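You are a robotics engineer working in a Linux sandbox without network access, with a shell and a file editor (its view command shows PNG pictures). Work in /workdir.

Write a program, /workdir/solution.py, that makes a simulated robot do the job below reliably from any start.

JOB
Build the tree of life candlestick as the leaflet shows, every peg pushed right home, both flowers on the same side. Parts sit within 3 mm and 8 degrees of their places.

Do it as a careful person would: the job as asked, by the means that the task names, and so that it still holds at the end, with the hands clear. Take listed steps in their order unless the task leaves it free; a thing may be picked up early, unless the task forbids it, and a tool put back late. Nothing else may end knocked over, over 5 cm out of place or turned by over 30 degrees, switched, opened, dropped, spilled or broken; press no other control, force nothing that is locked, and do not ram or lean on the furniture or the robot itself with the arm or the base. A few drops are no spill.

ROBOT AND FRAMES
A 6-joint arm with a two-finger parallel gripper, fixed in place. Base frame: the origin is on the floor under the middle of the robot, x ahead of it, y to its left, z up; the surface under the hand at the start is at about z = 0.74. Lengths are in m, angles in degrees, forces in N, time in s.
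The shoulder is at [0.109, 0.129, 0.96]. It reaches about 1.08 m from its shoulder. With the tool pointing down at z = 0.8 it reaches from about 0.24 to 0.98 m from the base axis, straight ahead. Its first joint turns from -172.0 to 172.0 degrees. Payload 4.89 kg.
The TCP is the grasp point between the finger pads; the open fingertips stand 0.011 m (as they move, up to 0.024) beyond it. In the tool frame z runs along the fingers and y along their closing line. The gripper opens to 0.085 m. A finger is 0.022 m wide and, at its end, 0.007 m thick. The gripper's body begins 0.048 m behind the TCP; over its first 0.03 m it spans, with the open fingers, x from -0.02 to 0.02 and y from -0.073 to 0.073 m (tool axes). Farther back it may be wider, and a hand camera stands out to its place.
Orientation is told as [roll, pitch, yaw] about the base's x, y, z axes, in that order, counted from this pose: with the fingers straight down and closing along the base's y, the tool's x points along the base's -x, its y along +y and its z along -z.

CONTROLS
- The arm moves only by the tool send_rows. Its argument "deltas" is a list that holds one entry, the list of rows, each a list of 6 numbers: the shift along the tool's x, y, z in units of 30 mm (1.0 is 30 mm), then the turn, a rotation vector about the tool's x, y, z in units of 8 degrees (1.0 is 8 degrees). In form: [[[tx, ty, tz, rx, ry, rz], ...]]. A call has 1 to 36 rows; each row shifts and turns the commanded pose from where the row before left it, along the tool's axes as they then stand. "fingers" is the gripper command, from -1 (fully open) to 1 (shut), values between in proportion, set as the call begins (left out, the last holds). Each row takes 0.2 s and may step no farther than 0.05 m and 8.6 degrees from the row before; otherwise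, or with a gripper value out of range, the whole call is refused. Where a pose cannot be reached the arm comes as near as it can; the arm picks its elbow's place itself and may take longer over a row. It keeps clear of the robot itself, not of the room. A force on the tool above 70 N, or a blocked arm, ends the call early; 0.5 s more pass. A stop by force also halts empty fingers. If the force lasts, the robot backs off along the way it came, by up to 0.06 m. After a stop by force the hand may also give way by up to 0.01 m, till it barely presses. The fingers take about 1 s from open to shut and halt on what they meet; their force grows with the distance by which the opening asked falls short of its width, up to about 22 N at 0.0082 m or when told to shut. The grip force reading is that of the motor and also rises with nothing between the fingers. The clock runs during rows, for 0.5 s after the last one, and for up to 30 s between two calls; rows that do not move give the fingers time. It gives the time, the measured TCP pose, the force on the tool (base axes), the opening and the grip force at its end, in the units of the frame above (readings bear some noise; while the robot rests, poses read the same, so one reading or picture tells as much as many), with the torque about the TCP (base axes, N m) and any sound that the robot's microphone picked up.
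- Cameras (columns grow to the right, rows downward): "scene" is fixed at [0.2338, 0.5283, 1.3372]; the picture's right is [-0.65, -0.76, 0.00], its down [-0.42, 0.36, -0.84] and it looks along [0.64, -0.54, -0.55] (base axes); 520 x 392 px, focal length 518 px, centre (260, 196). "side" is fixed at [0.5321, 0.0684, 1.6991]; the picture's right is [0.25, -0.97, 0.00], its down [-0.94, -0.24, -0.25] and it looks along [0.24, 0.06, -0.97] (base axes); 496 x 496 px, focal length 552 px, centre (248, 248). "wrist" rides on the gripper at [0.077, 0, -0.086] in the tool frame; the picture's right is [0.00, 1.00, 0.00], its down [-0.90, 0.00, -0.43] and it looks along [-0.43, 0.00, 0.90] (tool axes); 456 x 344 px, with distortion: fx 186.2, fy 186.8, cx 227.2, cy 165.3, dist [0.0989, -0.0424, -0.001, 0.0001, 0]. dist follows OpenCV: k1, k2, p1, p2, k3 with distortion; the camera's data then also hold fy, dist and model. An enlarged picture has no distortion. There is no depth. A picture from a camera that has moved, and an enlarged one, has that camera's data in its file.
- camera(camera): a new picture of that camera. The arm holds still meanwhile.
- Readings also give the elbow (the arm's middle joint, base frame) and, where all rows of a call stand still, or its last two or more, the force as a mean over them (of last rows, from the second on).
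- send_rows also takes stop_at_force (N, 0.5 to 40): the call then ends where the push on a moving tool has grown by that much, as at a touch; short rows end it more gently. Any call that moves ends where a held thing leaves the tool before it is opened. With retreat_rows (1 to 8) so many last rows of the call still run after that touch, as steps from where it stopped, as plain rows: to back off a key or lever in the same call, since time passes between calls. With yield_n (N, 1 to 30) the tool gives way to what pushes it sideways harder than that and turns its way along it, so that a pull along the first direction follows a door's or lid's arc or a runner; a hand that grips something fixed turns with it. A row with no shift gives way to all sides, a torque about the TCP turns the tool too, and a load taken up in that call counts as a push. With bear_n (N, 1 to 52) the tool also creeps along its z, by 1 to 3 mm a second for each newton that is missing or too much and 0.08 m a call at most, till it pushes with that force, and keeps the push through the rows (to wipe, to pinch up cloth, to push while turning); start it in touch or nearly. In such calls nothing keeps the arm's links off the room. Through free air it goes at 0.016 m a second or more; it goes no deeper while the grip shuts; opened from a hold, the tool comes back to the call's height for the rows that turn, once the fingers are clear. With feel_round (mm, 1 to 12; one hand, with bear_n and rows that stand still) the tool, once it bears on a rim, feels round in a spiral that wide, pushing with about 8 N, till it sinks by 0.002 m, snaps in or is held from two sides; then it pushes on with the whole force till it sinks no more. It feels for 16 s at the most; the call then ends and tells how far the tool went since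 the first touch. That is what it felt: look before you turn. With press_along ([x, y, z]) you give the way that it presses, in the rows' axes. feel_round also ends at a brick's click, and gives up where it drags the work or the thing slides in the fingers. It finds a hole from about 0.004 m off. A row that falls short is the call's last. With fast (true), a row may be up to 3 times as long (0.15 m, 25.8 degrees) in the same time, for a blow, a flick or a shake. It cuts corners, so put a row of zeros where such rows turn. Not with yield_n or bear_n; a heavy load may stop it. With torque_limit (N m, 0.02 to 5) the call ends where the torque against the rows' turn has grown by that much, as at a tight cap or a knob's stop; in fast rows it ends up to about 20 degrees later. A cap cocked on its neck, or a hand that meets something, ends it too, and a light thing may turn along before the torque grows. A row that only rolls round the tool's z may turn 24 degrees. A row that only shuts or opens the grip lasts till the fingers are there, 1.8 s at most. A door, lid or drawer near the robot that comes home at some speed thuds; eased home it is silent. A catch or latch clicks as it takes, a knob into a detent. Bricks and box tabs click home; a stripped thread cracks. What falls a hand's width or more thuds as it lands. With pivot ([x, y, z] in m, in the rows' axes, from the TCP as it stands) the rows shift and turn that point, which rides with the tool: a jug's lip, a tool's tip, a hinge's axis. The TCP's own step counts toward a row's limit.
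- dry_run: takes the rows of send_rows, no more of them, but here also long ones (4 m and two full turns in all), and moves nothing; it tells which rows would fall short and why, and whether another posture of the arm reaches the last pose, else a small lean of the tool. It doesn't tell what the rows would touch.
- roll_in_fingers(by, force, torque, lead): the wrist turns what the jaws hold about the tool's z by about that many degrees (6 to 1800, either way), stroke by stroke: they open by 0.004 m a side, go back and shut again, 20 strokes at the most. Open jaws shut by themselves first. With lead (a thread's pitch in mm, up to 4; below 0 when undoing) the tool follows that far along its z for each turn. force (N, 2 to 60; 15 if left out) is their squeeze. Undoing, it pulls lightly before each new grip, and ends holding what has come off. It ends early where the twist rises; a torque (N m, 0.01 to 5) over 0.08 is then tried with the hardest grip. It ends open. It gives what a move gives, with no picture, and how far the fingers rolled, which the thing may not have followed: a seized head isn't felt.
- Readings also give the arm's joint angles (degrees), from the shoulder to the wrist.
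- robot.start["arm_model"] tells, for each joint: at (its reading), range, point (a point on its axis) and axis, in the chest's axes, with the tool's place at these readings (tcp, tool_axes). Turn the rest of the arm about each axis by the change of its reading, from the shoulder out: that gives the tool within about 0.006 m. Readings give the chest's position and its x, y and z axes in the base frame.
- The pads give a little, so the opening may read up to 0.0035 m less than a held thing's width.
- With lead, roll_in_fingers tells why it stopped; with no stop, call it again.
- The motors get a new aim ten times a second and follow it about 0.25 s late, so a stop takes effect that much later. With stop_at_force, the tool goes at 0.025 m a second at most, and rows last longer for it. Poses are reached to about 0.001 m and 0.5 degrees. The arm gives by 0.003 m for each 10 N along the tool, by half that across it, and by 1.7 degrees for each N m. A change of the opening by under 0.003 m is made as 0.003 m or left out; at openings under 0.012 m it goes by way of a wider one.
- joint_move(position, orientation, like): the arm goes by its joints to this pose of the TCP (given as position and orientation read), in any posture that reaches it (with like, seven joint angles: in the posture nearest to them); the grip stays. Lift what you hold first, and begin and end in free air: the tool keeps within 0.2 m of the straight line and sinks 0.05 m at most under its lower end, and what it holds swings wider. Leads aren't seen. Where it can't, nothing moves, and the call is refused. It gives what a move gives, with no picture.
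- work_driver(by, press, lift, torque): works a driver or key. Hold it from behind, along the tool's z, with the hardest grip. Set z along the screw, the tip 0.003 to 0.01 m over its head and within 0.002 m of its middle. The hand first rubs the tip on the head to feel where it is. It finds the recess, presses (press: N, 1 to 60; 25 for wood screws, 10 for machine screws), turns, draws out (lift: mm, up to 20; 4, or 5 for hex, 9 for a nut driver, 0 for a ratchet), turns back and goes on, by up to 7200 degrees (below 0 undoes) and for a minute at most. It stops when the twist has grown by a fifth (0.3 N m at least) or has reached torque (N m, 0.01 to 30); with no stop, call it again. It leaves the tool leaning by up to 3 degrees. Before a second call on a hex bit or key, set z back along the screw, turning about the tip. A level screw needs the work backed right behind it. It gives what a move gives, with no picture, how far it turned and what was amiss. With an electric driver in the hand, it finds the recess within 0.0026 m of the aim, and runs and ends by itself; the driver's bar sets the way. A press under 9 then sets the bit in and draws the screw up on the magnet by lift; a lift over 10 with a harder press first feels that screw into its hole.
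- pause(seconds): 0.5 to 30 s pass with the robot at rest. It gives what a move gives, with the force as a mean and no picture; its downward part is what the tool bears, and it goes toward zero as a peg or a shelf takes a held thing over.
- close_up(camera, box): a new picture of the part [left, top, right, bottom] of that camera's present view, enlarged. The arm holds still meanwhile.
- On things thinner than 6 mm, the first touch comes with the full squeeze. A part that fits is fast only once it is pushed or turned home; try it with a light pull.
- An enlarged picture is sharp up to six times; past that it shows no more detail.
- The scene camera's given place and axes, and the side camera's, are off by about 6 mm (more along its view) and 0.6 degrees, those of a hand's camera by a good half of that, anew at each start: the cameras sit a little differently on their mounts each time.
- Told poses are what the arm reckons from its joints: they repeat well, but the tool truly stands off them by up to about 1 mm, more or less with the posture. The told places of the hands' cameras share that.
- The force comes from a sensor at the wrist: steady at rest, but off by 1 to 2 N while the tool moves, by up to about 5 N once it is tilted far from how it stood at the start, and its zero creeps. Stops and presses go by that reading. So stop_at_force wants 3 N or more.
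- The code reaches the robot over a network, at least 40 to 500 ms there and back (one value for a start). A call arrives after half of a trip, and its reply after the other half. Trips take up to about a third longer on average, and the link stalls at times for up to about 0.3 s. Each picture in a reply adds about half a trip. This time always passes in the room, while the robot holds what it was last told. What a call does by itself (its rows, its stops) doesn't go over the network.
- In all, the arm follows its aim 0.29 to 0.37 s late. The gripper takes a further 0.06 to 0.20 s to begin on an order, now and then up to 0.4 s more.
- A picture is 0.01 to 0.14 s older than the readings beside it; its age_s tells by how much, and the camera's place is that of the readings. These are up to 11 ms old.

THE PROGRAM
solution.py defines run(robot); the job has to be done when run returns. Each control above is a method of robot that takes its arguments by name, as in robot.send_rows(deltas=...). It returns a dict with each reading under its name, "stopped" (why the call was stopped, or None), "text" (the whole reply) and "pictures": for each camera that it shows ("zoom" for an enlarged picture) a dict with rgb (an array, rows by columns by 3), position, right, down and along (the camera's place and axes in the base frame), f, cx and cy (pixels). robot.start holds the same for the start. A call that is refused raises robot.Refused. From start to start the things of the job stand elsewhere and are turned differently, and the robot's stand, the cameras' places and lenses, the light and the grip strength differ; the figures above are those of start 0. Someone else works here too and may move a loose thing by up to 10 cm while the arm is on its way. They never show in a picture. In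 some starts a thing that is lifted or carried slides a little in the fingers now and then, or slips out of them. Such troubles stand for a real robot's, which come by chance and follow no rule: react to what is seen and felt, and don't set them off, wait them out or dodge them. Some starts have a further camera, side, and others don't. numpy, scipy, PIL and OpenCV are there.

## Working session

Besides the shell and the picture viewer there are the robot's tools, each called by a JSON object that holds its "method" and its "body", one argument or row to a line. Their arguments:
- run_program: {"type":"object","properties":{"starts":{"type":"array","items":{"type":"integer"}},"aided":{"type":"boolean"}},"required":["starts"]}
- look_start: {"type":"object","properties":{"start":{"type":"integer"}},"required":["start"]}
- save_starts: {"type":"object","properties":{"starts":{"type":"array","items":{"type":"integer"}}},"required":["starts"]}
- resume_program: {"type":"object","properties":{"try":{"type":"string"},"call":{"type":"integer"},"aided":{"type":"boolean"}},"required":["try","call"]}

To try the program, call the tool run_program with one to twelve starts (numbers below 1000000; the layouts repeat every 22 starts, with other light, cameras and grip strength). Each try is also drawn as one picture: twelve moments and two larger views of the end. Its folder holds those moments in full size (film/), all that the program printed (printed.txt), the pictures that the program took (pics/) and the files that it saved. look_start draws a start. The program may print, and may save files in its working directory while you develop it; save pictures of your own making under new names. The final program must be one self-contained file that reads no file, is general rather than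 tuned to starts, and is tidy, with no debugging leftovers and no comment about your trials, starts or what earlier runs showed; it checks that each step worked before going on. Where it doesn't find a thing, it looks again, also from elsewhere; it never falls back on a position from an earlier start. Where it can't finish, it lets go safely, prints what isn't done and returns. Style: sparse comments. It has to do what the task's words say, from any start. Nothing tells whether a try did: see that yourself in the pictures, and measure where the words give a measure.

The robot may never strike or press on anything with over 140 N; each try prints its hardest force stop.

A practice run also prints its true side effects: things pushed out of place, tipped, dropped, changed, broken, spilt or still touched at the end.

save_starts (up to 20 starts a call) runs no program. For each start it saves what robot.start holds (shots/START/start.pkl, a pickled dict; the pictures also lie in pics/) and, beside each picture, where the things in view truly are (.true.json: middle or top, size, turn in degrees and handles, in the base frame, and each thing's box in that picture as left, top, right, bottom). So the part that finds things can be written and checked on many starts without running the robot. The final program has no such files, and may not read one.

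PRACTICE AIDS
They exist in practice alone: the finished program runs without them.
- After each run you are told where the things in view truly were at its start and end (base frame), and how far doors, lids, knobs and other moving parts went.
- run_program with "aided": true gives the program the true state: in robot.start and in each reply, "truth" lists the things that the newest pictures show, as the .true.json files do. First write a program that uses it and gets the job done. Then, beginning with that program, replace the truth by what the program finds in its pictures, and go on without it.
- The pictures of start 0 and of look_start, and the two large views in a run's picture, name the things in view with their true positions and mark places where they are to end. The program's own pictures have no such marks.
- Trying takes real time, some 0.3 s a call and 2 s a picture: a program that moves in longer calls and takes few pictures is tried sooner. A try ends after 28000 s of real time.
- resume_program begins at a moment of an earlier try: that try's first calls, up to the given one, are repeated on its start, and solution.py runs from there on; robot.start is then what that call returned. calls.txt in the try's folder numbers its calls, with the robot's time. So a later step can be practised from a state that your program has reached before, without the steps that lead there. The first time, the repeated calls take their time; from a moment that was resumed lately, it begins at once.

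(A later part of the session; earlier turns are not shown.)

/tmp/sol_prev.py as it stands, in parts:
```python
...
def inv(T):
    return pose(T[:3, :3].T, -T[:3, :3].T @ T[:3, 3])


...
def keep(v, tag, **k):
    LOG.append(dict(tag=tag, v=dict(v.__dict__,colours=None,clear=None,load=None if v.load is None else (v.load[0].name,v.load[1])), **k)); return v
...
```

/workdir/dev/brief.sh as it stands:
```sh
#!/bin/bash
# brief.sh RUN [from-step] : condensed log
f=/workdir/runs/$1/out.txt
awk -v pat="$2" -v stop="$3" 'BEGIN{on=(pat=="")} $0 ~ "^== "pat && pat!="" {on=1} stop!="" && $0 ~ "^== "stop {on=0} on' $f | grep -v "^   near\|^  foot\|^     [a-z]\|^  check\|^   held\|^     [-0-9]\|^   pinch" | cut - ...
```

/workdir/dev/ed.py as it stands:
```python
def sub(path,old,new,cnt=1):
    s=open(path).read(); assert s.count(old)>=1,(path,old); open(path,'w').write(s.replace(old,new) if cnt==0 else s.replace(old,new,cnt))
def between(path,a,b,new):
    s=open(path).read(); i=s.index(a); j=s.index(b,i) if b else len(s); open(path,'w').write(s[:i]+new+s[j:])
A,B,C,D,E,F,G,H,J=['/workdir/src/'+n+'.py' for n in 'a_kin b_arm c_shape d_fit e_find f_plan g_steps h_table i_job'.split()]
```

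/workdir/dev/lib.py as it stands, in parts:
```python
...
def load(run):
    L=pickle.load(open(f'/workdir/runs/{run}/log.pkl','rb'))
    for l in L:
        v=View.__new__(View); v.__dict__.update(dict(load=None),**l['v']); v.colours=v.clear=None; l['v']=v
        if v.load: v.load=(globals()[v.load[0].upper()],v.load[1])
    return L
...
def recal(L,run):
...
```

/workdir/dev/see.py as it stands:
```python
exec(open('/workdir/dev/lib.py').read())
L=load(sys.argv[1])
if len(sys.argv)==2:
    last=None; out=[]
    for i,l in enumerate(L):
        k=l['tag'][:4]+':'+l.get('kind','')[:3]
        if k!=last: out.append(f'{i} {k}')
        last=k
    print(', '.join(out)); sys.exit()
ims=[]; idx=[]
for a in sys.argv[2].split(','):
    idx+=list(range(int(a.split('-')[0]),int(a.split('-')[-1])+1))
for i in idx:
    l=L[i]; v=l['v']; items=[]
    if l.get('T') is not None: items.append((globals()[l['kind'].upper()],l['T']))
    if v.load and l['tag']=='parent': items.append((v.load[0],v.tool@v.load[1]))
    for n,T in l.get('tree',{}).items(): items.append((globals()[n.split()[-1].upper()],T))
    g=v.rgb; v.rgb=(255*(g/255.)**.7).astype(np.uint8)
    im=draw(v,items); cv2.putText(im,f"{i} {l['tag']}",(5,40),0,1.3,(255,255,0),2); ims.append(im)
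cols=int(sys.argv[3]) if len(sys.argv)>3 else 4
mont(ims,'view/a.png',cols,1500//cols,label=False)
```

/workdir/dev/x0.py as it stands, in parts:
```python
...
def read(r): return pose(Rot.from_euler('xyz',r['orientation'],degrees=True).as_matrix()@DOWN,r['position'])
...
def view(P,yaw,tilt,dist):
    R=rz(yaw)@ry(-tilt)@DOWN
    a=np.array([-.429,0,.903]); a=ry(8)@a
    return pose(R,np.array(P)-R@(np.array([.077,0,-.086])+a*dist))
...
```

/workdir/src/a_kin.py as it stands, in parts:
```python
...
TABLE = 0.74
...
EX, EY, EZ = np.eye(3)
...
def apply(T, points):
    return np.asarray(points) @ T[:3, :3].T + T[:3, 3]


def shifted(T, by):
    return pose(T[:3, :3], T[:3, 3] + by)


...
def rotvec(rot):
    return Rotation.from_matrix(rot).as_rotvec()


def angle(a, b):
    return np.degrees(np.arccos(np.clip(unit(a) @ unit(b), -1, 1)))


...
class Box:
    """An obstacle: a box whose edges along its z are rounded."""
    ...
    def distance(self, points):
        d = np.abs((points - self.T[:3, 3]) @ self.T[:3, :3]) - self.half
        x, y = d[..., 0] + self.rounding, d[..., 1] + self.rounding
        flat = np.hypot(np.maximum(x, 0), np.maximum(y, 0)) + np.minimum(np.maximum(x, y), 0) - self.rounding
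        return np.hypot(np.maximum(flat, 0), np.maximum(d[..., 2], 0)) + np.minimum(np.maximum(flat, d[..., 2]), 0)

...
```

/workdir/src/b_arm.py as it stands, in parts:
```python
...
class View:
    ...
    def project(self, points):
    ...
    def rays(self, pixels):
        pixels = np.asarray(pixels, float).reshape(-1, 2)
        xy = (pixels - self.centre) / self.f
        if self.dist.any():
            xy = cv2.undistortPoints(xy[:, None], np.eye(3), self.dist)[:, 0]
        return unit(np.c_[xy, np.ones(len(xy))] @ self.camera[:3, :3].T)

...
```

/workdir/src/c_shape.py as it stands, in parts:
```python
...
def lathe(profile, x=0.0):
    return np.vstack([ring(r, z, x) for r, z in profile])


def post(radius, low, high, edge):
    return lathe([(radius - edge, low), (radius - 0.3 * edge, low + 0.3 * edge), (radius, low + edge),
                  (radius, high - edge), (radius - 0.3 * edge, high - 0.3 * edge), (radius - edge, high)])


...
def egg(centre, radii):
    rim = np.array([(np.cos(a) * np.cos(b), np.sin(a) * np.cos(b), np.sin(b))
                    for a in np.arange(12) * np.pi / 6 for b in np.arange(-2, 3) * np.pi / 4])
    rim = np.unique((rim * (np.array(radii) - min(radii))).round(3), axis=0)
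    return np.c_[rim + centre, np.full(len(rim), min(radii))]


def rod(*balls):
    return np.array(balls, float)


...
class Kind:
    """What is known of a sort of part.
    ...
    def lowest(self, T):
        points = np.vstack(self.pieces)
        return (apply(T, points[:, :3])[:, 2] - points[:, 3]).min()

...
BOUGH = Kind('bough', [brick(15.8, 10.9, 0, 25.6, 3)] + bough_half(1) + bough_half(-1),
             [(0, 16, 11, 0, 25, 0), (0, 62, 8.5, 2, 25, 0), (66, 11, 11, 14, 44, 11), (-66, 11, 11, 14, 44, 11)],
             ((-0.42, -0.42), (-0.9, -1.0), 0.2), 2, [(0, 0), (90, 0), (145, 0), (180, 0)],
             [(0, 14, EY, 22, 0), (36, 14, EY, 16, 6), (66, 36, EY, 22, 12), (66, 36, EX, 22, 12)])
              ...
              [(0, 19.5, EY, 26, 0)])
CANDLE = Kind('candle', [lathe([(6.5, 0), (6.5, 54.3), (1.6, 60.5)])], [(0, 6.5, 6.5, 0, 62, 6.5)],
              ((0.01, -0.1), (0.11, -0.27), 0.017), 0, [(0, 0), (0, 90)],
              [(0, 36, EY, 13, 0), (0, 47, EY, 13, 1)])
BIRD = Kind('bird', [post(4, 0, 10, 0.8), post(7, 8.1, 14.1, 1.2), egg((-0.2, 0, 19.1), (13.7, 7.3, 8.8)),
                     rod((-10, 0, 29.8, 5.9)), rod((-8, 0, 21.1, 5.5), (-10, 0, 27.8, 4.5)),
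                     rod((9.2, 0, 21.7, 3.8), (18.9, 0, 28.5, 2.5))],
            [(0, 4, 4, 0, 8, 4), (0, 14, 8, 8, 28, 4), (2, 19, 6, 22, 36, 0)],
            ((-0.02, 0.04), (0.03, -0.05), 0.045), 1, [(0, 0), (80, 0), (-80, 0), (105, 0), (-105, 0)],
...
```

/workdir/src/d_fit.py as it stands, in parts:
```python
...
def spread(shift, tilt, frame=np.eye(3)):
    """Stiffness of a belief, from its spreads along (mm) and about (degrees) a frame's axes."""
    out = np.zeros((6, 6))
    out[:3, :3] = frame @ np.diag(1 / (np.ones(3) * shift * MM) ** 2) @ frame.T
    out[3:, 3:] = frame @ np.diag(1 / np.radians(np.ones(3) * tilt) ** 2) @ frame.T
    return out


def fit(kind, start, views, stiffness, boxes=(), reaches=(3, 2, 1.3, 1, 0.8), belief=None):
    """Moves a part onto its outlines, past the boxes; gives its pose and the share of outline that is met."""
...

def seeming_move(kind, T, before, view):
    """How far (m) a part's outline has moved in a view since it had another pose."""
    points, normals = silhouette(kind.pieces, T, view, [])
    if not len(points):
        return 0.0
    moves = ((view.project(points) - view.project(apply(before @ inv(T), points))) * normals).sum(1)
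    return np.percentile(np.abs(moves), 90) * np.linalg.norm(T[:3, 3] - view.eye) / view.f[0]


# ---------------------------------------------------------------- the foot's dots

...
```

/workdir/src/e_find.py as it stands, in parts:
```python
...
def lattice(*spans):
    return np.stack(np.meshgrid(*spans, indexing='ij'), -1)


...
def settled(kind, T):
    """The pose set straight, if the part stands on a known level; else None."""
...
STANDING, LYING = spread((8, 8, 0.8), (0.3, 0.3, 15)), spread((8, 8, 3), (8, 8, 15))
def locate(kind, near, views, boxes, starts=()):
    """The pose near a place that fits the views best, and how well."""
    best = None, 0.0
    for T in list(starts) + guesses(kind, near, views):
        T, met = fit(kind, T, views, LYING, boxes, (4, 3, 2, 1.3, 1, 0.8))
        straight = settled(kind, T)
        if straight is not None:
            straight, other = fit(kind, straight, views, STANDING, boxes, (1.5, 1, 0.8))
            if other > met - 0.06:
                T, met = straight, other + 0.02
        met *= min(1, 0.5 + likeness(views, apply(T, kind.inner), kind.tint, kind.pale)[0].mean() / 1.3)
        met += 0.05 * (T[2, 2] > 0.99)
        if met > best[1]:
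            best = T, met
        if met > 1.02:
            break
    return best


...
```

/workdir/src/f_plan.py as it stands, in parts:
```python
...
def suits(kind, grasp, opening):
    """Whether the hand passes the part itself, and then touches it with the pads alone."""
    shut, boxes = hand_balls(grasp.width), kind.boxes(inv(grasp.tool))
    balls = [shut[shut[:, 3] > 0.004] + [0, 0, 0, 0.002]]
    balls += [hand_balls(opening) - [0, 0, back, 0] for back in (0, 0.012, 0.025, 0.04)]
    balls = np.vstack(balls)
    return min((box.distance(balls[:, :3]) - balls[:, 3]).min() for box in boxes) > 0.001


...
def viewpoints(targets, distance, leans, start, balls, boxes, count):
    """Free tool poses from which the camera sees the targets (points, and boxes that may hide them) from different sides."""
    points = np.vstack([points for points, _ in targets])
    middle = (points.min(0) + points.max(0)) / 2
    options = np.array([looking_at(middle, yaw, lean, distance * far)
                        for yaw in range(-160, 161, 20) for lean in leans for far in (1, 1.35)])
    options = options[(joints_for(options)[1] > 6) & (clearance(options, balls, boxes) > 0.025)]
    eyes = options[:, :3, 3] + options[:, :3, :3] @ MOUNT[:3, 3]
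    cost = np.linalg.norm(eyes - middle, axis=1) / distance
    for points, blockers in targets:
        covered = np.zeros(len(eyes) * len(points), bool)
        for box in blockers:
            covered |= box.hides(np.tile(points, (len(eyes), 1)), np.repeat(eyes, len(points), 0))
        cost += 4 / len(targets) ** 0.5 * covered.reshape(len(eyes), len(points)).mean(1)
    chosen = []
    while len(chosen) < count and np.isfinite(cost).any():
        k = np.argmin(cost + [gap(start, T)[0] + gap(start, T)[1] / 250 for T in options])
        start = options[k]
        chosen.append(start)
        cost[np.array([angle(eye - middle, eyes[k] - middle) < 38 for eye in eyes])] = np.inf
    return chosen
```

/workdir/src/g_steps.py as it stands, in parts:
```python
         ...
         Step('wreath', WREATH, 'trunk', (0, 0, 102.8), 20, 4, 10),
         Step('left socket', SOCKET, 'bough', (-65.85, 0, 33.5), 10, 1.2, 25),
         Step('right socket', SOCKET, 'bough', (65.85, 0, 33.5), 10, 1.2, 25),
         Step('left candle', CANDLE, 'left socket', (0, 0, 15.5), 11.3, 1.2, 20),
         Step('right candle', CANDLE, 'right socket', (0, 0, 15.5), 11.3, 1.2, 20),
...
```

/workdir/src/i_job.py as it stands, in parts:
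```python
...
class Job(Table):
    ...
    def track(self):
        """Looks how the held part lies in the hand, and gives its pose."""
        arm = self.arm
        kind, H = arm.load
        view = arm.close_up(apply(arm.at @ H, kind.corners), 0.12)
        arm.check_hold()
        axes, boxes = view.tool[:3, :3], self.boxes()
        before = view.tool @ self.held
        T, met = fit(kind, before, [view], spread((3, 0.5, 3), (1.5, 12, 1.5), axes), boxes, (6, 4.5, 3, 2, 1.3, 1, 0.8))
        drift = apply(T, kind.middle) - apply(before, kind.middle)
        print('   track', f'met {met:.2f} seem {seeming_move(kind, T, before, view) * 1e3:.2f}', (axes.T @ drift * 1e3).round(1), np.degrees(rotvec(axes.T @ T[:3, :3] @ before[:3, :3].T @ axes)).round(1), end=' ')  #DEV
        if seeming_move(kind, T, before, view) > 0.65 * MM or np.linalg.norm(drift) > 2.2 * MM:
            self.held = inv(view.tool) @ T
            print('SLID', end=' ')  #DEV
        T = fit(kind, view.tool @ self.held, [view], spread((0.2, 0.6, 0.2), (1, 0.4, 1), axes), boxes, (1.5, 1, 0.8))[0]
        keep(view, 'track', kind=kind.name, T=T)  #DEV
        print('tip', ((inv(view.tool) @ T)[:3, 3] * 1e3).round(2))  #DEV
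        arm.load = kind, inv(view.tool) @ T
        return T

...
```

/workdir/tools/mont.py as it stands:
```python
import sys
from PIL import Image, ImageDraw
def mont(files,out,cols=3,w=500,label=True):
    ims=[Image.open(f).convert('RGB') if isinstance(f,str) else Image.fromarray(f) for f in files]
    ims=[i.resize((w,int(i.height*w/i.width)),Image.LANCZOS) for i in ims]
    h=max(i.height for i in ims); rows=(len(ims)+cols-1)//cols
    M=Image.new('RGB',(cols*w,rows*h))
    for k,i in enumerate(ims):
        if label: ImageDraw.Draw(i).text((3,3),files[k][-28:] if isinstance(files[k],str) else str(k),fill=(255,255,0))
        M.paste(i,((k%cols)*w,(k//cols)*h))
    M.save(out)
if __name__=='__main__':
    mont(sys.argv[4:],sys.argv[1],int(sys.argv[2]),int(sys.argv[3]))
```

View /workdir/view/a.png

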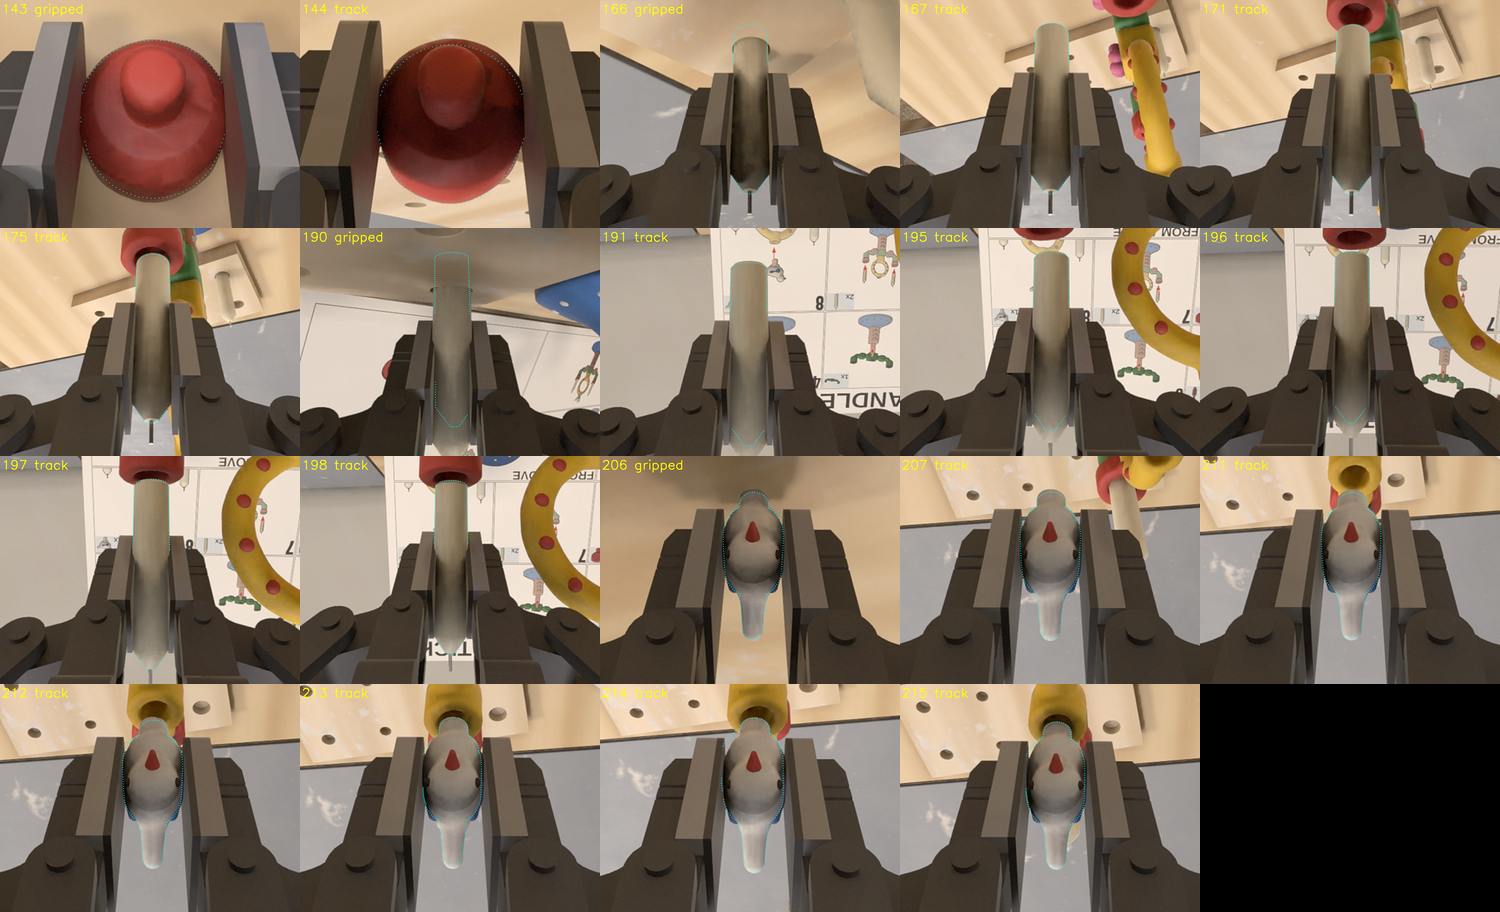

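View /workdir/view/bird.png

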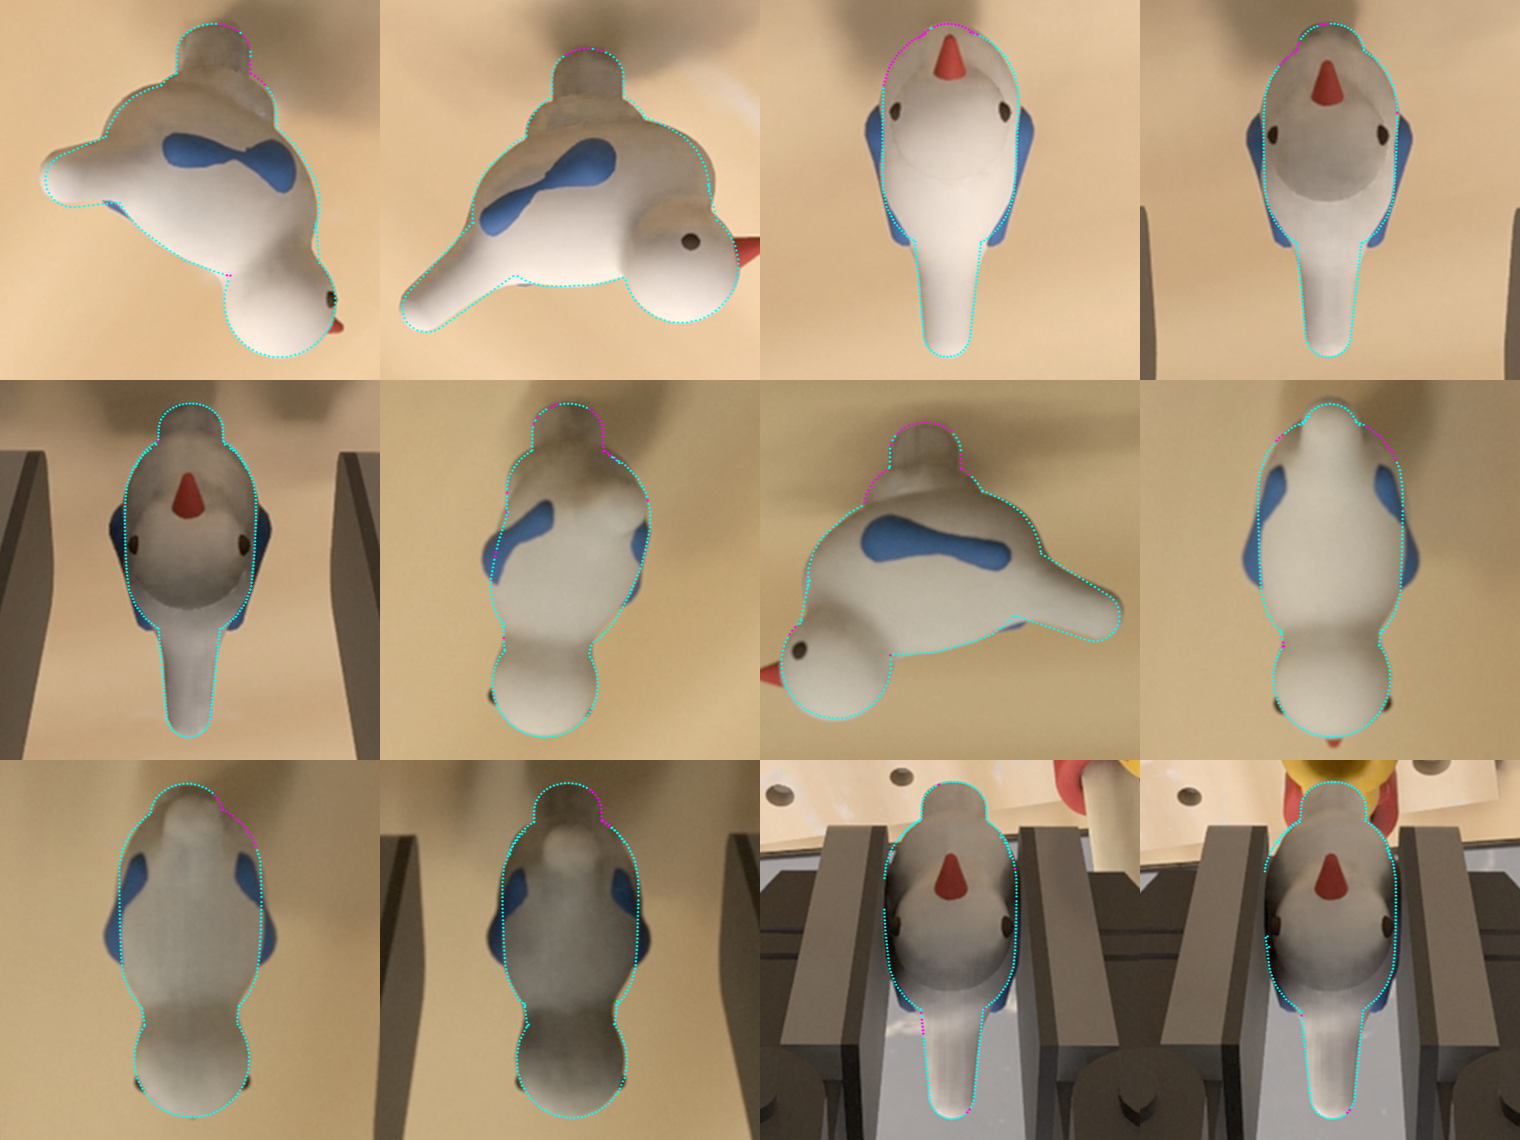

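```bash
cd /workdir && python3 - <<'EOF'
exec(open('/workdir/dev/ed.py').read())
sub(C,"[lathe([(6.5, 0), (6.5, 54.3), (1.6, 60.5)])]","[lathe([(6, 0), (6.45, 0.5), (6.45, 55), (1.9, 60.9)])]")
between(C,"BIRD = Kind","            [(0, 4, 4, 0, 8, 4)","""BIRD = Kind('bird', [post(4.1, 0, 10, 0.6), post(6.95, 8.4, 14.4, 1.2), egg((-0.1, 0, 19.25), (13.1, 7.25, 9.55)),
                     rod((-9.9, 0, 30.3, 5.9)), rod((-7.9, 0, 21.25, 5.45), (-9.9, 0, 28.3, 4.45)),
                     rod((6.5, 0, 19.4, 4.25), (18.4, 0, 29.75, 2.6))],
""")
sub(G,"(-65.85, 0, 33.5), 10,","(-65.85, 0, 33), 10.5,"); sub(G,"(65.85, 0, 33.5), 10,","(65.85, 0, 33), 10.5,")
sub(G,"(0, 0, 15.5), 11.3,","(0, 0, 16.6), 10.2,",0)
sub(F,"balls = [shut[shut[:, 3] > 0.004] + [0, 0, 0, 0.002]]","balls = [shut + np.where(shut[:, 3:] > 0.004, 0.002, -0.0022) * [0, 0, 0, 1]]")
between(F,"        cost[np.array([angle(eye","    return chosen","""        apart = np.array([angle(eye - middle, eyes[k] - middle) for eye in eyes])
        cost += np.where(apart < 10, np.inf, np.clip(38 - apart, 0, None) / 6)
""")
sub(E,"        met += 0.05 * (T[2, 2] > 0.99)\n","""        under = apply(T, kind.middle) * [1, 1, 0] + (TABLE + 0.005) * EZ
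        sunken = kind.lowest(T) < under[2] and any(box.distance(under) < -0.003 for box in boxes)
        met += 0.05 * (T[2, 2] > 0.99) - 0.2 * sunken
""")
sub(D,"def seeming_move","def XX")
between(D,"def XX","# ---------------------------------------------------------------- the foot's dots",'''def fit_in_hand(kind, held, view, boxes):
    """The pose of a held part, and whether it has slid: only if that explains the picture plainly better."""
    axes, start = view.tool[:3, :3], view.tool @ held
    boxes = [Box(box.T, box.half + 0.0015, box.rounding) for box in boxes]
    T, met = fit(kind, start, [view], spread((0.15, 0.6, 0.15), (1, 0.3, 1), axes), boxes, (1.5, 1, 0.8, 0.8))
    slid = False
    for reach in (3, 7):
        other, more = fit(kind, start, [view], spread((1, 0.4, 1), (1, 2, 1), axes), boxes, (reach, 0.7 * reach, 3, 2, 1.3, 1, 0.8))
        print(f'[{met:.2f} {more:.2f}]', end=' ')  #DEV
        if more > met + 0.1:
            T, met, slid = other, more, True
    return T, met, slid


''')
between(J,"        axes, boxes = view.tool[:3, :3], self.boxes()\n","        keep(view, 'track'",'''        print('   track', end=' ')  #DEV
        T, met, slid = fit_in_hand(kind, self.held, view, self.boxes())
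        c = inv(view.tool) @ T; print('SLID' * slid, ((apply(c, kind.middle) - apply(self.held, kind.middle)) * 1e3).round(1), np.degrees(rotvec((c @ inv(self.held))[:3, :3])).round(1), end=' ')  #DEV
        if slid:
            self.held = inv(view.tool) @ T
''')
EOF
cat > dev/t_track.py <<'EOF'
exec(open('/workdir/dev/lib.py').read())
import io,contextlib
for run in sys.argv[1:]:
    L=load(run)[:220]; recal(L,run); loc=[];app=[]; boxes=[]
    for i,l in enumerate(L):
        v=l['v']; tag=l['tag']
        if tag=='tree': boxes=[b for n,T in l['tree'].items() for b in globals()[n.split()[-1].upper()].boxes(T)]
        if tag not in('locate','approach','gripped','track'): continue
        kind=globals()[l['kind'].upper()]
        if tag=='locate':
            loc=(loc[-1:] if L[i-1]['tag']=='locate' else [])+[v]; app=[]; T0=l['T']
        if tag=='approach':
            if not app:
                T,met=fit(kind,T0,loc,LYING); S=settled(kind,T)
                if S is not None: T,met=fit(kind,S,loc,STANDING,(),(1.5,1,.8))
                if kind is CANDLE and T[2,3]<.744: T=shifted(T,.008*EZ)
                P=T
            app.append(v); P,met=fit(kind,P,app,spread(1,(.3,.3,2)),belief=T)
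        if tag=='gripped':
            ax=v.tool[:3,:3]; held=inv(v.tool)@fit(kind,P,[v],spread((.4,1.5,.4),(2,.8,3),ax))[0]; n=0; print(f'\n{run} {i} {kind.name}',end=': ')
        if tag=='track':
            n+=1; o=io.StringIO()
            with contextlib.redirect_stdout(o): T,met,slid=fit_in_hand(kind,held,v,boxes)
            c=inv(v.tool)@T; d=(apply(c,kind.middle)-apply(held,kind.middle))*1e3; r=np.degrees(rotvec((c@inv(held))[:3,:3]))
            if slid: print(f'\n     {i} SLID',o.getvalue(),d.round(1),r.round(1),end=' '); held=c
            elif n<9: print(f'{met:.2f}/{np.hypot(d[0],d[2]):.1f}/{abs(r[1]):.1f}',end=' ')
EOF
python3 dev/t_track.py 023_start0 023_start2 022_start3 > /tmp/a.txt 2>&1 & python3 dev/t_track.py 023_start5 017_start8 022_start1 > /tmp/b.txt 2>&1; wait; cat /tmp/a.txt /tmp/b.txt
```

```text
023_start0 15 trunk: 0.98/0.0/0.0 0.99/0.0/0.0 1.00/0.0/0.0 1.00/0.0/0.0 0.99/0.0/0.1 1.00/0.0/0.1 
023_start0 32 bough: 0.99/0.0/0.1 0.99/0.0/0.1 0.99/0.0/0.1 0.98/0.0/0.1 0.99/0.0/0.1 
023_start0 48 flower: 0.89/0.1/0.0 0.90/0.1/0.0 0.90/0.1/0.0 0.90/0.1/0.0 0.88/0.1/0.0 0.88/0.1/0.0 0.87/0.1/0.0 
023_start0 78 flower: 0.86/0.1/0.0 0.88/0.1/0.0 0.86/0.1/0.0 0.86/0.1/0.0 0.86/0.1/0.0 0.86/0.1/0.0 
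023_start0 102 wreath: 0.95/0.0/0.1 0.95/0.1/0.1 0.95/0.1/0.1 0.94/0.0/0.0 0.95/0.1/0.0 
023_start0 126 socket: 0.97/0.1/0.0 0.97/0.0/0.0 0.97/0.1/0.0 0.97/0.1/0.0 0.96/0.1/0.0 0.97/0.1/0.0 
023_start0 143 socket: 0.83/0.2/0.1 
023_start0 150 socket: 0.93/0.1/0.0 0.93/0.1/0.0 0.93/0.1/0.0 0.93/0.1/0.0 0.94/0.1/0.0 
023_start0 166 candle: 0.99/0.1/0.1 0.97/0.1/0.1 0.99/0.1/0.1 0.97/0.1/0.0 0.99/0.2/0.1 0.97/0.1/0.0 
023_start0 190 candle: 
     191 SLID [0.64 0.78] [0.78 0.77]  [1.4 0.1 0.4] [ 0.5  0.5 -0.6] 0.78/0.0/0.0 0.78/0.1/0.0 0.75/0.0/0.0 0.71/0.0/0.0 
023_start0 206 bird: 0.93/0.0/0.0 0.90/0.0/0.0 0.89/0.0/0.0 0.90/0.0/0.0 0.89/0.0/0.0 0.86/0.0/0.0 
023_start2 15 trunk: 0.98/0.0/0.1 0.91/0.0/0.1 
     21 SLID [0.88 0.98] [0.98 0.98]  [0.6 0.1 0.4] [0.1 1.4 0. ] 0.96/0.0/0.1 0.96/0.0/0.0 0.96/0.0/0.1 
023_start2 32 bough: 
     33 SLID [0.74 0.93] [0.93 0.93]  [-1.3 -0.2  1.5] [ 0.  -0.7 -0. ] 0.94/0.1/0.0 0.93/0.0/0.0 0.94/0.0/0.0 
023_start2 47 flower: 0.97/0.1/0.1 0.98/0.1/0.1 0.98/0.1/0.1 0.98/0.1/0.1 
022_start3 15 trunk: 1.00/0.0/0.1 1.00/0.0/0.0 1.00/0.0/0.0 1.00/0.0/0.0 1.00/0.0/0.0 1.00/0.0/0.0 
022_start3 32 bough: 0.97/0.0/0.0 0.99/0.0/0.0 0.99/0.0/0.0 0.99/0.0/0.0 
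022_start3 47 flower: 0.91/0.1/0.0 0.91/0.1/0.0 0.91/0.1/0.0 0.92/0.1/0.0 0.92/0.1/0.0 
022_start3 68 flower: 0.92/0.1/0.0 0.94/0.1/0.0 0.94/0.1/0.0 0.93/0.1/0.0 
022_start3 87 wreath: 
     88 SLID [0.59 0.91] [0.91 0.91]  [-0.   0.1  0.5] [-0.  -3.1  0.2] 0.91/0.0/0.0 0.91/0.0/0.0 0.91/0.0/0.0 0.92/0.0/0.1 0.91/0.0/0.1 0.91/0.0/0.1 0.91/0.0/0.1 
022_start3 125 socket: 0.97/0.3/0.1 0.98/0.4/0.1 1.00/0.4/0.1 0.99/0.3/0.1 0.98/0.3/0.1 1.00/0.4/0.1 
022_start3 154 socket: 0.95/0.0/0.0 0.91/0.0/0.0 0.87/0.0/0.0 
022_start3 163 socket: 0.92/0.1/0.0 0.91/0.1/0.0 0.90/0.1/0.0 
022_start3 172 socket: 0.91/0.0/0.0 0.91/0.0/0.0 0.91/0.0/0.0 
022_start3 181 socket: 0.92/0.1/0.0 0.91/0.1/0.0 0.96/0.1/0.0 
022_start3 196 socket: 0.92/0.4/0.0 0.92/0.3/0.0 0.91/0.3/0.0 
022_start3 205 socket: 0.93/0.1/0.0 0.93/0.1/0.0 0.91/0.1/0.0 
022_start3 214 socket: 0.86/0.1/0.0 0.90/0.1/0.0 0.86/0.1/0.0 
023_start5 15 trunk: 0.98/0.0/0.2 0.98/0.0/0.1 0.98/0.0/0.1 0.97/0.0/0.1 
023_start5 30 bough: 0.99/0.0/0.0 0.98/0.0/0.0 0.99/0.0/0.0 0.99/0.0/0.0 
023_start5 45 flower: 0.68/0.1/0.0 0.66/0.1/0.0 0.69/0.1/0.0 0.66/0.1/0.0 0.67/0.1/0.0 0.67/0.1/0.0 
023_start5 69 flower: 0.97/0.1/0.0 0.97/0.1/0.0 0.97/0.1/0.0 0.97/0.1/0.0 0.97/0.1/0.0 0.94/0.1/0.0 0.94/0.1/0.0 
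023_start5 100 wreath: 0.95/0.0/0.1 0.95/0.0/0.0 0.95/0.0/0.0 0.95/0.0/0.0 
023_start5 115 socket: 0.98/0.1/0.0 0.98/0.0/0.1 1.00/0.0/0.0 0.00/0.0/0.0 0.00/0.0/0.0 
023_start5 131 socket: 0.98/0.0/0.0 0.96/0.0/0.0 0.96/0.0/0.0 0.98/0.0/0.0 
023_start5 146 candle: 0.99/0.2/0.2 0.98/0.1/0.0 0.96/0.0/0.0 0.95/0.0/0.0 1.00/0.2/0.2 1.00/0.2/0.2 1.00/0.2/0.2 1.00/0.1/0.0 
023_start5 169 candle: 1.00/0.0/0.0 0.96/0.1/0.0 0.99/0.1/0.0 0.99/0.1/0.0 0.97/0.0/0.0 0.96/0.1/0.0 
023_start5 186 bird: 0.94/0.0/0.0 
     191 SLID [0.69 0.94] [0.94 0.66]  [1.3 0.1 1.8] [ 0.  -1.4  0.4] 
     192 SLID [0.83 0.95] [0.95 0.94]  [-0.3 -0.1  0.5] [ 0.2 -1.8  0.3] 0.89/0.0/0.0 0.87/0.0/0.0 0.85/0.0/0.0 0.89/0.1/0.0 0.92/0.0/0.0 
017_start8 15 trunk: 1.00/0.0/0.1 1.00/0.0/0.0 1.00/0.0/0.1 1.00/0.0/0.1 1.00/0.0/0.1 1.00/0.0/0.1 0.99/0.0/0.0 1.00/0.0/0.1 
017_start8 36 bough: 
     37 SLID [0.55 0.99] [0.99 0.99]  [1.1 0.  1.6] [ 0.4 -0.4 -0.3] 0.98/0.0/0.1 0.99/0.0/0.1 0.99/0.0/0.1 1.00/0.0/0.1 0.99/0.0/0.1 0.98/0.0/0.1 0.99/0.0/0.1 
017_start8 66 flower: 0.93/0.0/0.0 0.93/0.0/0.0 0.93/0.0/0.0 0.93/0.0/0.0 0.94/0.0/0.0 0.93/0.0/0.0 0.93/0.0/0.0 0.93/0.0/0.0 
017_start8 89 flower: 0.98/0.0/0.0 0.99/0.0/0.0 0.96/0.0/0.0 0.94/0.0/0.0 0.95/0.0/0.0 0.93/0.0/0.0 0.93/0.0/0.0 0.93/0.0/0.0 
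022_start1 15 trunk: 1.00/0.0/0.1 0.99/0.0/0.0 0.99/0.0/0.0 0.99/0.0/0.0 0.98/0.0/0.0 0.99/0.0/0.0 
022_start1 32 bough: 0.99/0.0/0.0 0.99/0.0/0.0 0.99/0.0/0.0 0.99/0.0/0.0 0.99/0.0/0.0 0.98/0.0/0.0 
022_start1 49 flower: 0.93/0.0/0.0 0.93/0.0/0.0 0.93/0.0/0.0 0.92/0.0/0.0 0.93/0.0/0.0 0.92/0.0/0.0 0.92/0.0/0.0 0.92/0.0/0.0 
```

```bash
cd /workdir && cat > /tmp/t.py <<'EOF'
exec(open('/workdir/dev/lib.py').read())
L=load('017_start8'); recal(L,'017_start8'); v=L[37]['v']; kind=BOUGH
S=L[36]['T']; held=inv(L[36]['v'].tool)@S; start=v.tool@held; ax=v.tool[:3,:3]
for st in (spread((1,.4,1),(1,2,1),ax),spread((3,.5,3),(1.5,12,1.5),ax)):
  for r in ((3,2.1,3,2,1.3,1,.8),(7,4.9,3,2,1.3,1,.8)):
    T,m=fit(kind,start,[v],st,(),r); c=inv(v.tool)@T; print(round(m,2),((apply(c,kind.middle)-apply(held,kind.middle))*1e3).round(2),np.degrees(rotvec((c@inv(held))[:3,:3])).round(1))
print([l['tag'] for l in L[30:38]])
EOF
python3 /tmp/t.py; sed -n 3,14p runs/023_start5/out.txt | cut -c1-200
```

```text
0.99 [1.35 0.02 0.96] [ 0.5 -1.6 -0.3]
0.99 [1.33 0.01 0.95] [ 0.5 -1.6 -0.3]
1.0 [2.18 0.08 3.35] [ 0.4  0.2 -0.3]
1.0 [2.19 0.08 3.4 ] [ 0.4  0.2 -0.3]
['tree', 'locate', 'locate', 'approach', 'approach', 'approach', 'gripped', 'track']
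== trunk 39.8
  locate [586.6 347.  739.8] z[-0.1  0. ] yaw 127.5 met 1.05 moved [ 1.0882 -1.0192 -0.4338]
  grasp [-2.5  0.  81.1] z[9.9 0. ] yaw 180.0 lean 10 open 38 tool [587.9 345.1 821. ] z[-5.9  7.9] yaw -52.5
   near met 1.00 1.00 [ 0.1061  0.6423 -0.0129] tool off [  0.3619   1.2917 -69.5264]
   near met 1.00 1.00 [0.0822 0.6002 0.1825] tool off [  0.0302  -0.3038 -30.6122]
   near met 1.00 1.00 [0.0717 0.6005 0.1448] tool off [-0.0139 -0.1909  0.5577]
   grip t=79.9 [588.2 345.7 821.5] aim-at [0.1 0.1 0. ] F [ 0.  -0.6  0. ] M [0.08, 0.04, -0.02] w 0.0199 27.8  
   held [-0.1 -0.   0. ] z[ 0.1 -0.3] yaw 0.3
   track met 0.98 seem 1.24 [-0.1  0.1  2. ] [0.6 0.6 0.1] SLID tip [12.81 -0.3  82.49]
   parent met 1.00 [ 0.7  0.1 -0.7] z[0. 0.] yaw -0.0
   track met 1.00 seem 0.27 [-0.2  0.   1.8] [-0.1 -0.1  0.2] tip [12.89 -0.17 82.48]
   track met 1.00 seem 0.32 [-0.3 -0.   2. ] [-0.1 -0.1  0.1] tip [12.97 -0.24 82.47]
```

```bash
cd /workdir && cat > dev/diff.py <<'EOF'
exec(open('/workdir/dev/lib.py').read())
# diff.py run:i:j ...  edges of two hand views in red and cyan
out=[]; cache={}
for a in sys.argv[1:]:
    run,i,j=a.split(':')
    if run not in cache: cache={run:load(run)}
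    L=cache[run]; u,v=L[int(i)]['v'],L[int(j)]['v']; l=L[int(j)]; kind=globals()[l['kind'].upper()]
    P=v.project(apply(l['T'],kind.corners)); lo,hi=P.min(0),P.max(0); lo=np.maximum(lo,0); hi=np.minimum(hi,v.size); c=(lo+hi)/2; s=(hi-lo).max()/480
    px=c+(lattice(np.arange(500),np.arange(500))[...,::-1]-250)*s
    loc=v.rays(px)@v.camera[:3,:3]
    def grab(w):
        q=w.project(w.eye+loc@w.camera[:3,:3].T).reshape(500,500,2).astype(np.float32)
        im=np.log(cv2.GaussianBlur(cv2.remap(w.rgb,q[...,0],q[...,1],cv2.INTER_CUBIC).astype(np.float32),(0,0),1.2)+15)
        return np.clip(np.hypot(cv2.Sobel(im,-1,1,0),cv2.Sobel(im,-1,0,1)).max(2)*2,0,1)**.8*255
    a_,b_=grab(u),grab(v); im=np.dstack([a_,b_,b_]).astype(np.uint8); cv2.putText(im,a[4:],(5,25),0,.7,(255,255,0),2); out.append(im)
mont(out,'view/a.png',4,380,label=False)
EOF
python3 dev/diff.py 023_start5:15:16 023_start5:45:46 023_start5:186:187 023_start5:187:191 023_start2:15:16 023_start2:20:21 023_start2:32:33 017_start8:36:37 022_start3:125:126 022_start3:87:88 023_start0:143:144 023_start0:190:191
```

```text
(no output)
```

View /workdir/view/a.png

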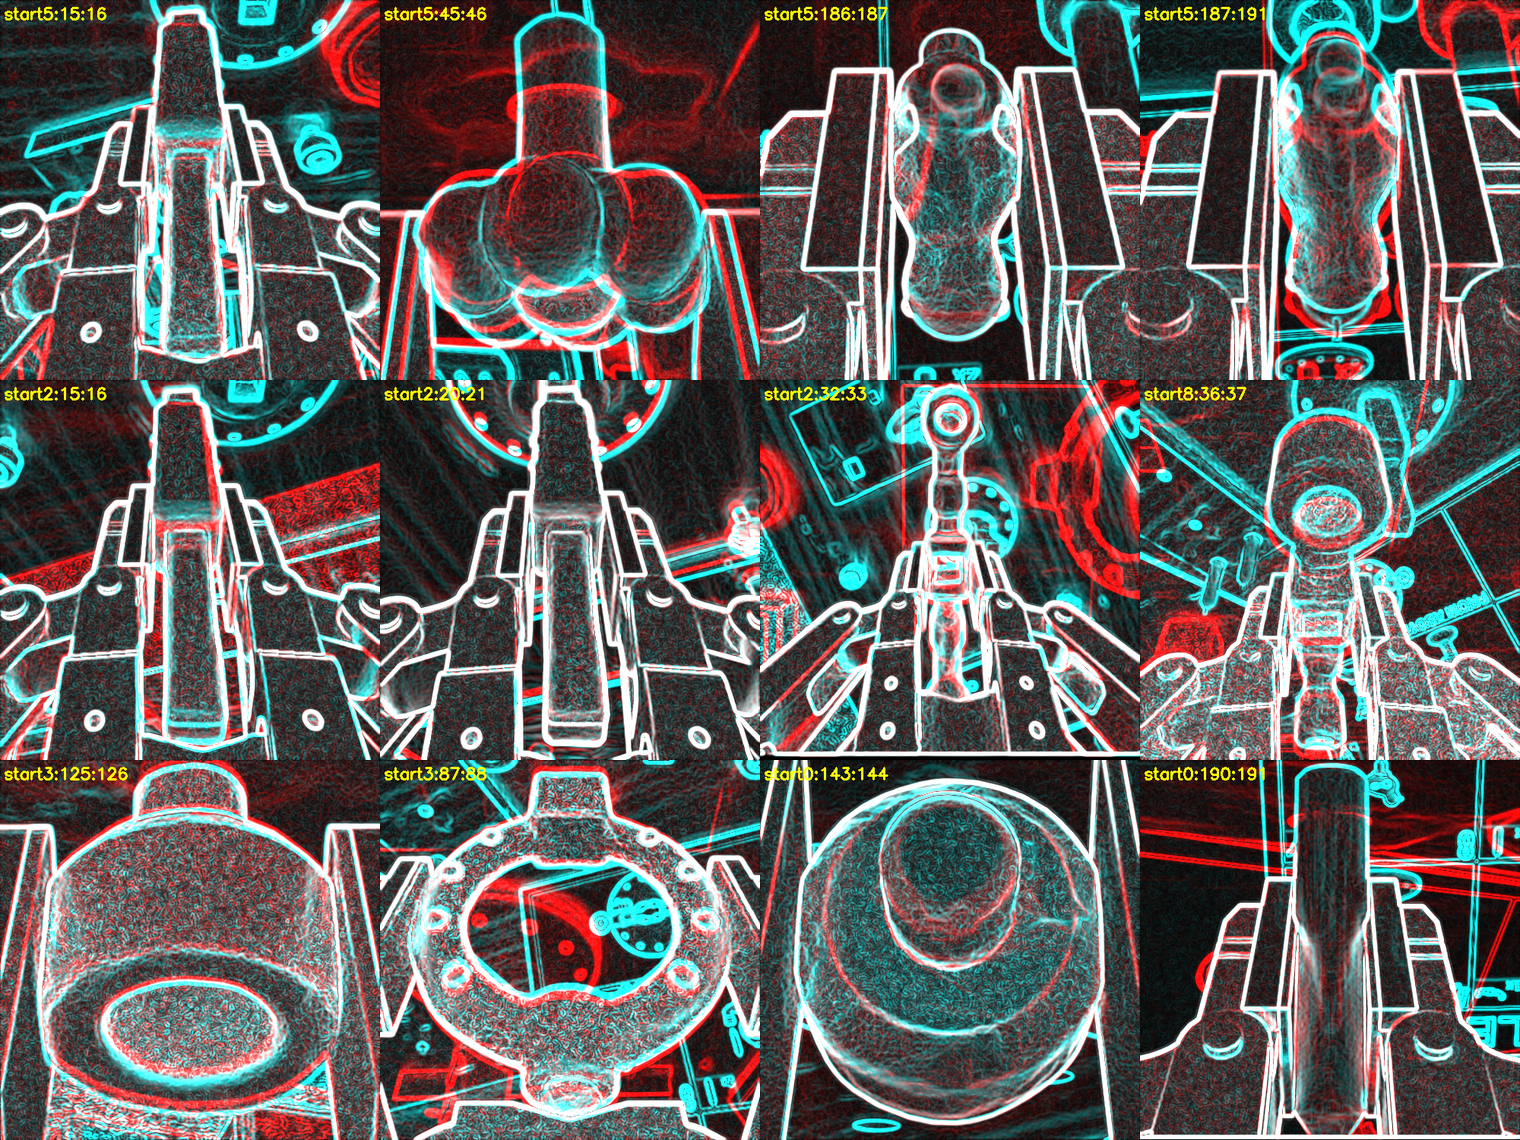

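```bash
cd /workdir && for r in 023_start0 023_start5 023_start2; do echo $r; grep "^     left flower\|^     right flower" runs/$r/out.txt | awk '{printf "%s:%s ", substr($1,1,1), $NF} END{print ""}'; done; W=170 dev/brief.sh 023_start0 "left flower" "right flower"; python3 dev/see.py 023_start0 44,47,48,49,53,56-58,61,63,66-72 4
```

```text
023_start0
l:-14.7 l:-14.9 l:-14.5 r:-7.1 l:-14.9 r:43.5 l:-14.0 r:-16.8 l:40.6 r:-15.9 l:-13.5 r:42.7 l:-13.8 r:43.5 l:45.4 r:42.0 l:-14.6 r:43.3 l:45.4 r:43.7 l:-14.2 r:43.3 l:-13.6 r:43.6 l:44.9 r:40.6 l:-13.9 r:43.5 
023_start5
l:15.1 l:15.8 l:15.3 r:1.2 l:15.5 r:-13.6 l:16.9 r:41.0 l:15.2 r:-16.7 l:15.2 r:41.7 l:14.4 r:-13.0 l:14.4 r:42.3 l:19.8 r:41.4 
023_start2
l:-1.8 l:45.2 l:-13.2 l:45.5 l:43.2 l:45.3 
== left flower 280.3
  locate [ 786.5 -126.5  738.7] z[ 0.1 -0. ] yaw -1.7 met 0.87 moved [ 0.5672 -0.375   0.6693]
  grasp [-7.8  0.  39. ] z[36.8  0. ] yaw 180.0 lean 40 open 44 tool [ 778.8 -126.3  777.7] z[36.8 -1.1] yaw 178.3
   grip t=309.9 [ 778.6 -126.5  778.3] aim-at [ 0.6 -0.1  0.6] F [ 1.6 -1.2  1.2] M [0.16, 0.3, 0.11] w 0.0259 22.0  
   track met 0.90 seem 0.13 [-0.1  0.   0.3] [-0.1  0.1  0. ] tip [19.02 -0.09 35.37]
   parent met 0.95 [ 0.1 -0.  -0. ] z[-0.1  0.4] yaw -0.1
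   track met 0.89 seem 0.15 [-0.1  0.   0.3] [-0.1  0.3  0.1] tip [19.03 -0.07 35.37]
   track met 0.90 seem 0.18 [-0.1  0.1  0.4] [-0.1  0.2  0. ] tip [19.04 -0.07 35.38]
   track met 0.90 seem 0.20 [-0.4  0.   0.7] [-0.   0.1  0.1] tip [19.03 -0.08 35.39]
   miss [-0.1  0.1  0.1] z[-0.2 -0.2] yaw -0.3
   inside -0.0 met 0.97 [0.297  0.2297] [897.3 129.7 828.7] z[-0.4  0.8] yaw -51.3 [ 0.7  -1.69  2.  ]
   inside -0.9 met 0.96 [0.449  0.2312] [898.2 130.2 828.8] z[0.1 0.7] yaw -55.7 [ 1.27 -2.33  1.59]
   JAM 0.0 0.0
   parent met 0.96 [ 0.  -1.7  0.1] z[ 0.1 -0.3] yaw -0.4
   track met 0.90 seem 0.20 [-0.4  0.   0.7] [-0.1  0.1  0.1] tip [19.03 -0.08 35.39]
   miss [ 0.2  0.3 -0.2] z[-0.2 -0.1] yaw -0.1
   track met 0.90 seem 0.20 [-0.4  0.   0.8] [-0.1  0.   0.1] tip [19.03 -0.07 35.39]
   miss [-0.1 -0.  -0.1] z[0.  0.3] yaw -0.1
   inside -1.2 met 0.97 [1.6178 0.2837] [898.8 131.1 829. ] z[0.3 0.8] yaw -56.5 [ 1.1  -1.96  1.03]
   inside -1.6 met 0.88 [1.7356 0.105 ] [902.4 133.4 829.1] z[0.8 0.9] yaw -57.1 [ 0.09 -1.93  1.47]
   JAM 0.0012 0.0
   parent met 0.95 [-0.  -4.4 -0.2] z[-0.1  0.1] yaw 0.7
   track met 0.89 seem 0.21 [-0.8  0.   1.3] [-0.2 -0.8  0.1] tip [19.01 -0.04 35.38]
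   miss [-0.2  0.1 -0.7] z[-0.  -0.3] yaw 0.1
   inside 3.4 met 0.97 [-0.6977 -0.0993] [897.3 130.2 829. ] z[0.5 0.9] yaw -56.0 [ 1.49 -1.62  1.45]
   inside 6.4 met 0.98 [-0.3539  0.0479] [897.1 130.2 828.9] z[0.4 0.6] yaw -55.9 [ 1.33 -1.63  1.76]
   inside 9.4 met 0.97 [-0.8076  0.1467] [897.4 130.4 828.9] z[0.3 0.5] yaw -56.0 [ 1.09 -1.44  2.  ]
   inside 12.0 met 0.98 [-0.9981 -0.2003] [897.4 130.4 828.9] z[0.2 0.5] yaw -56.0 [ 1.32 -2.13  1.25]
```

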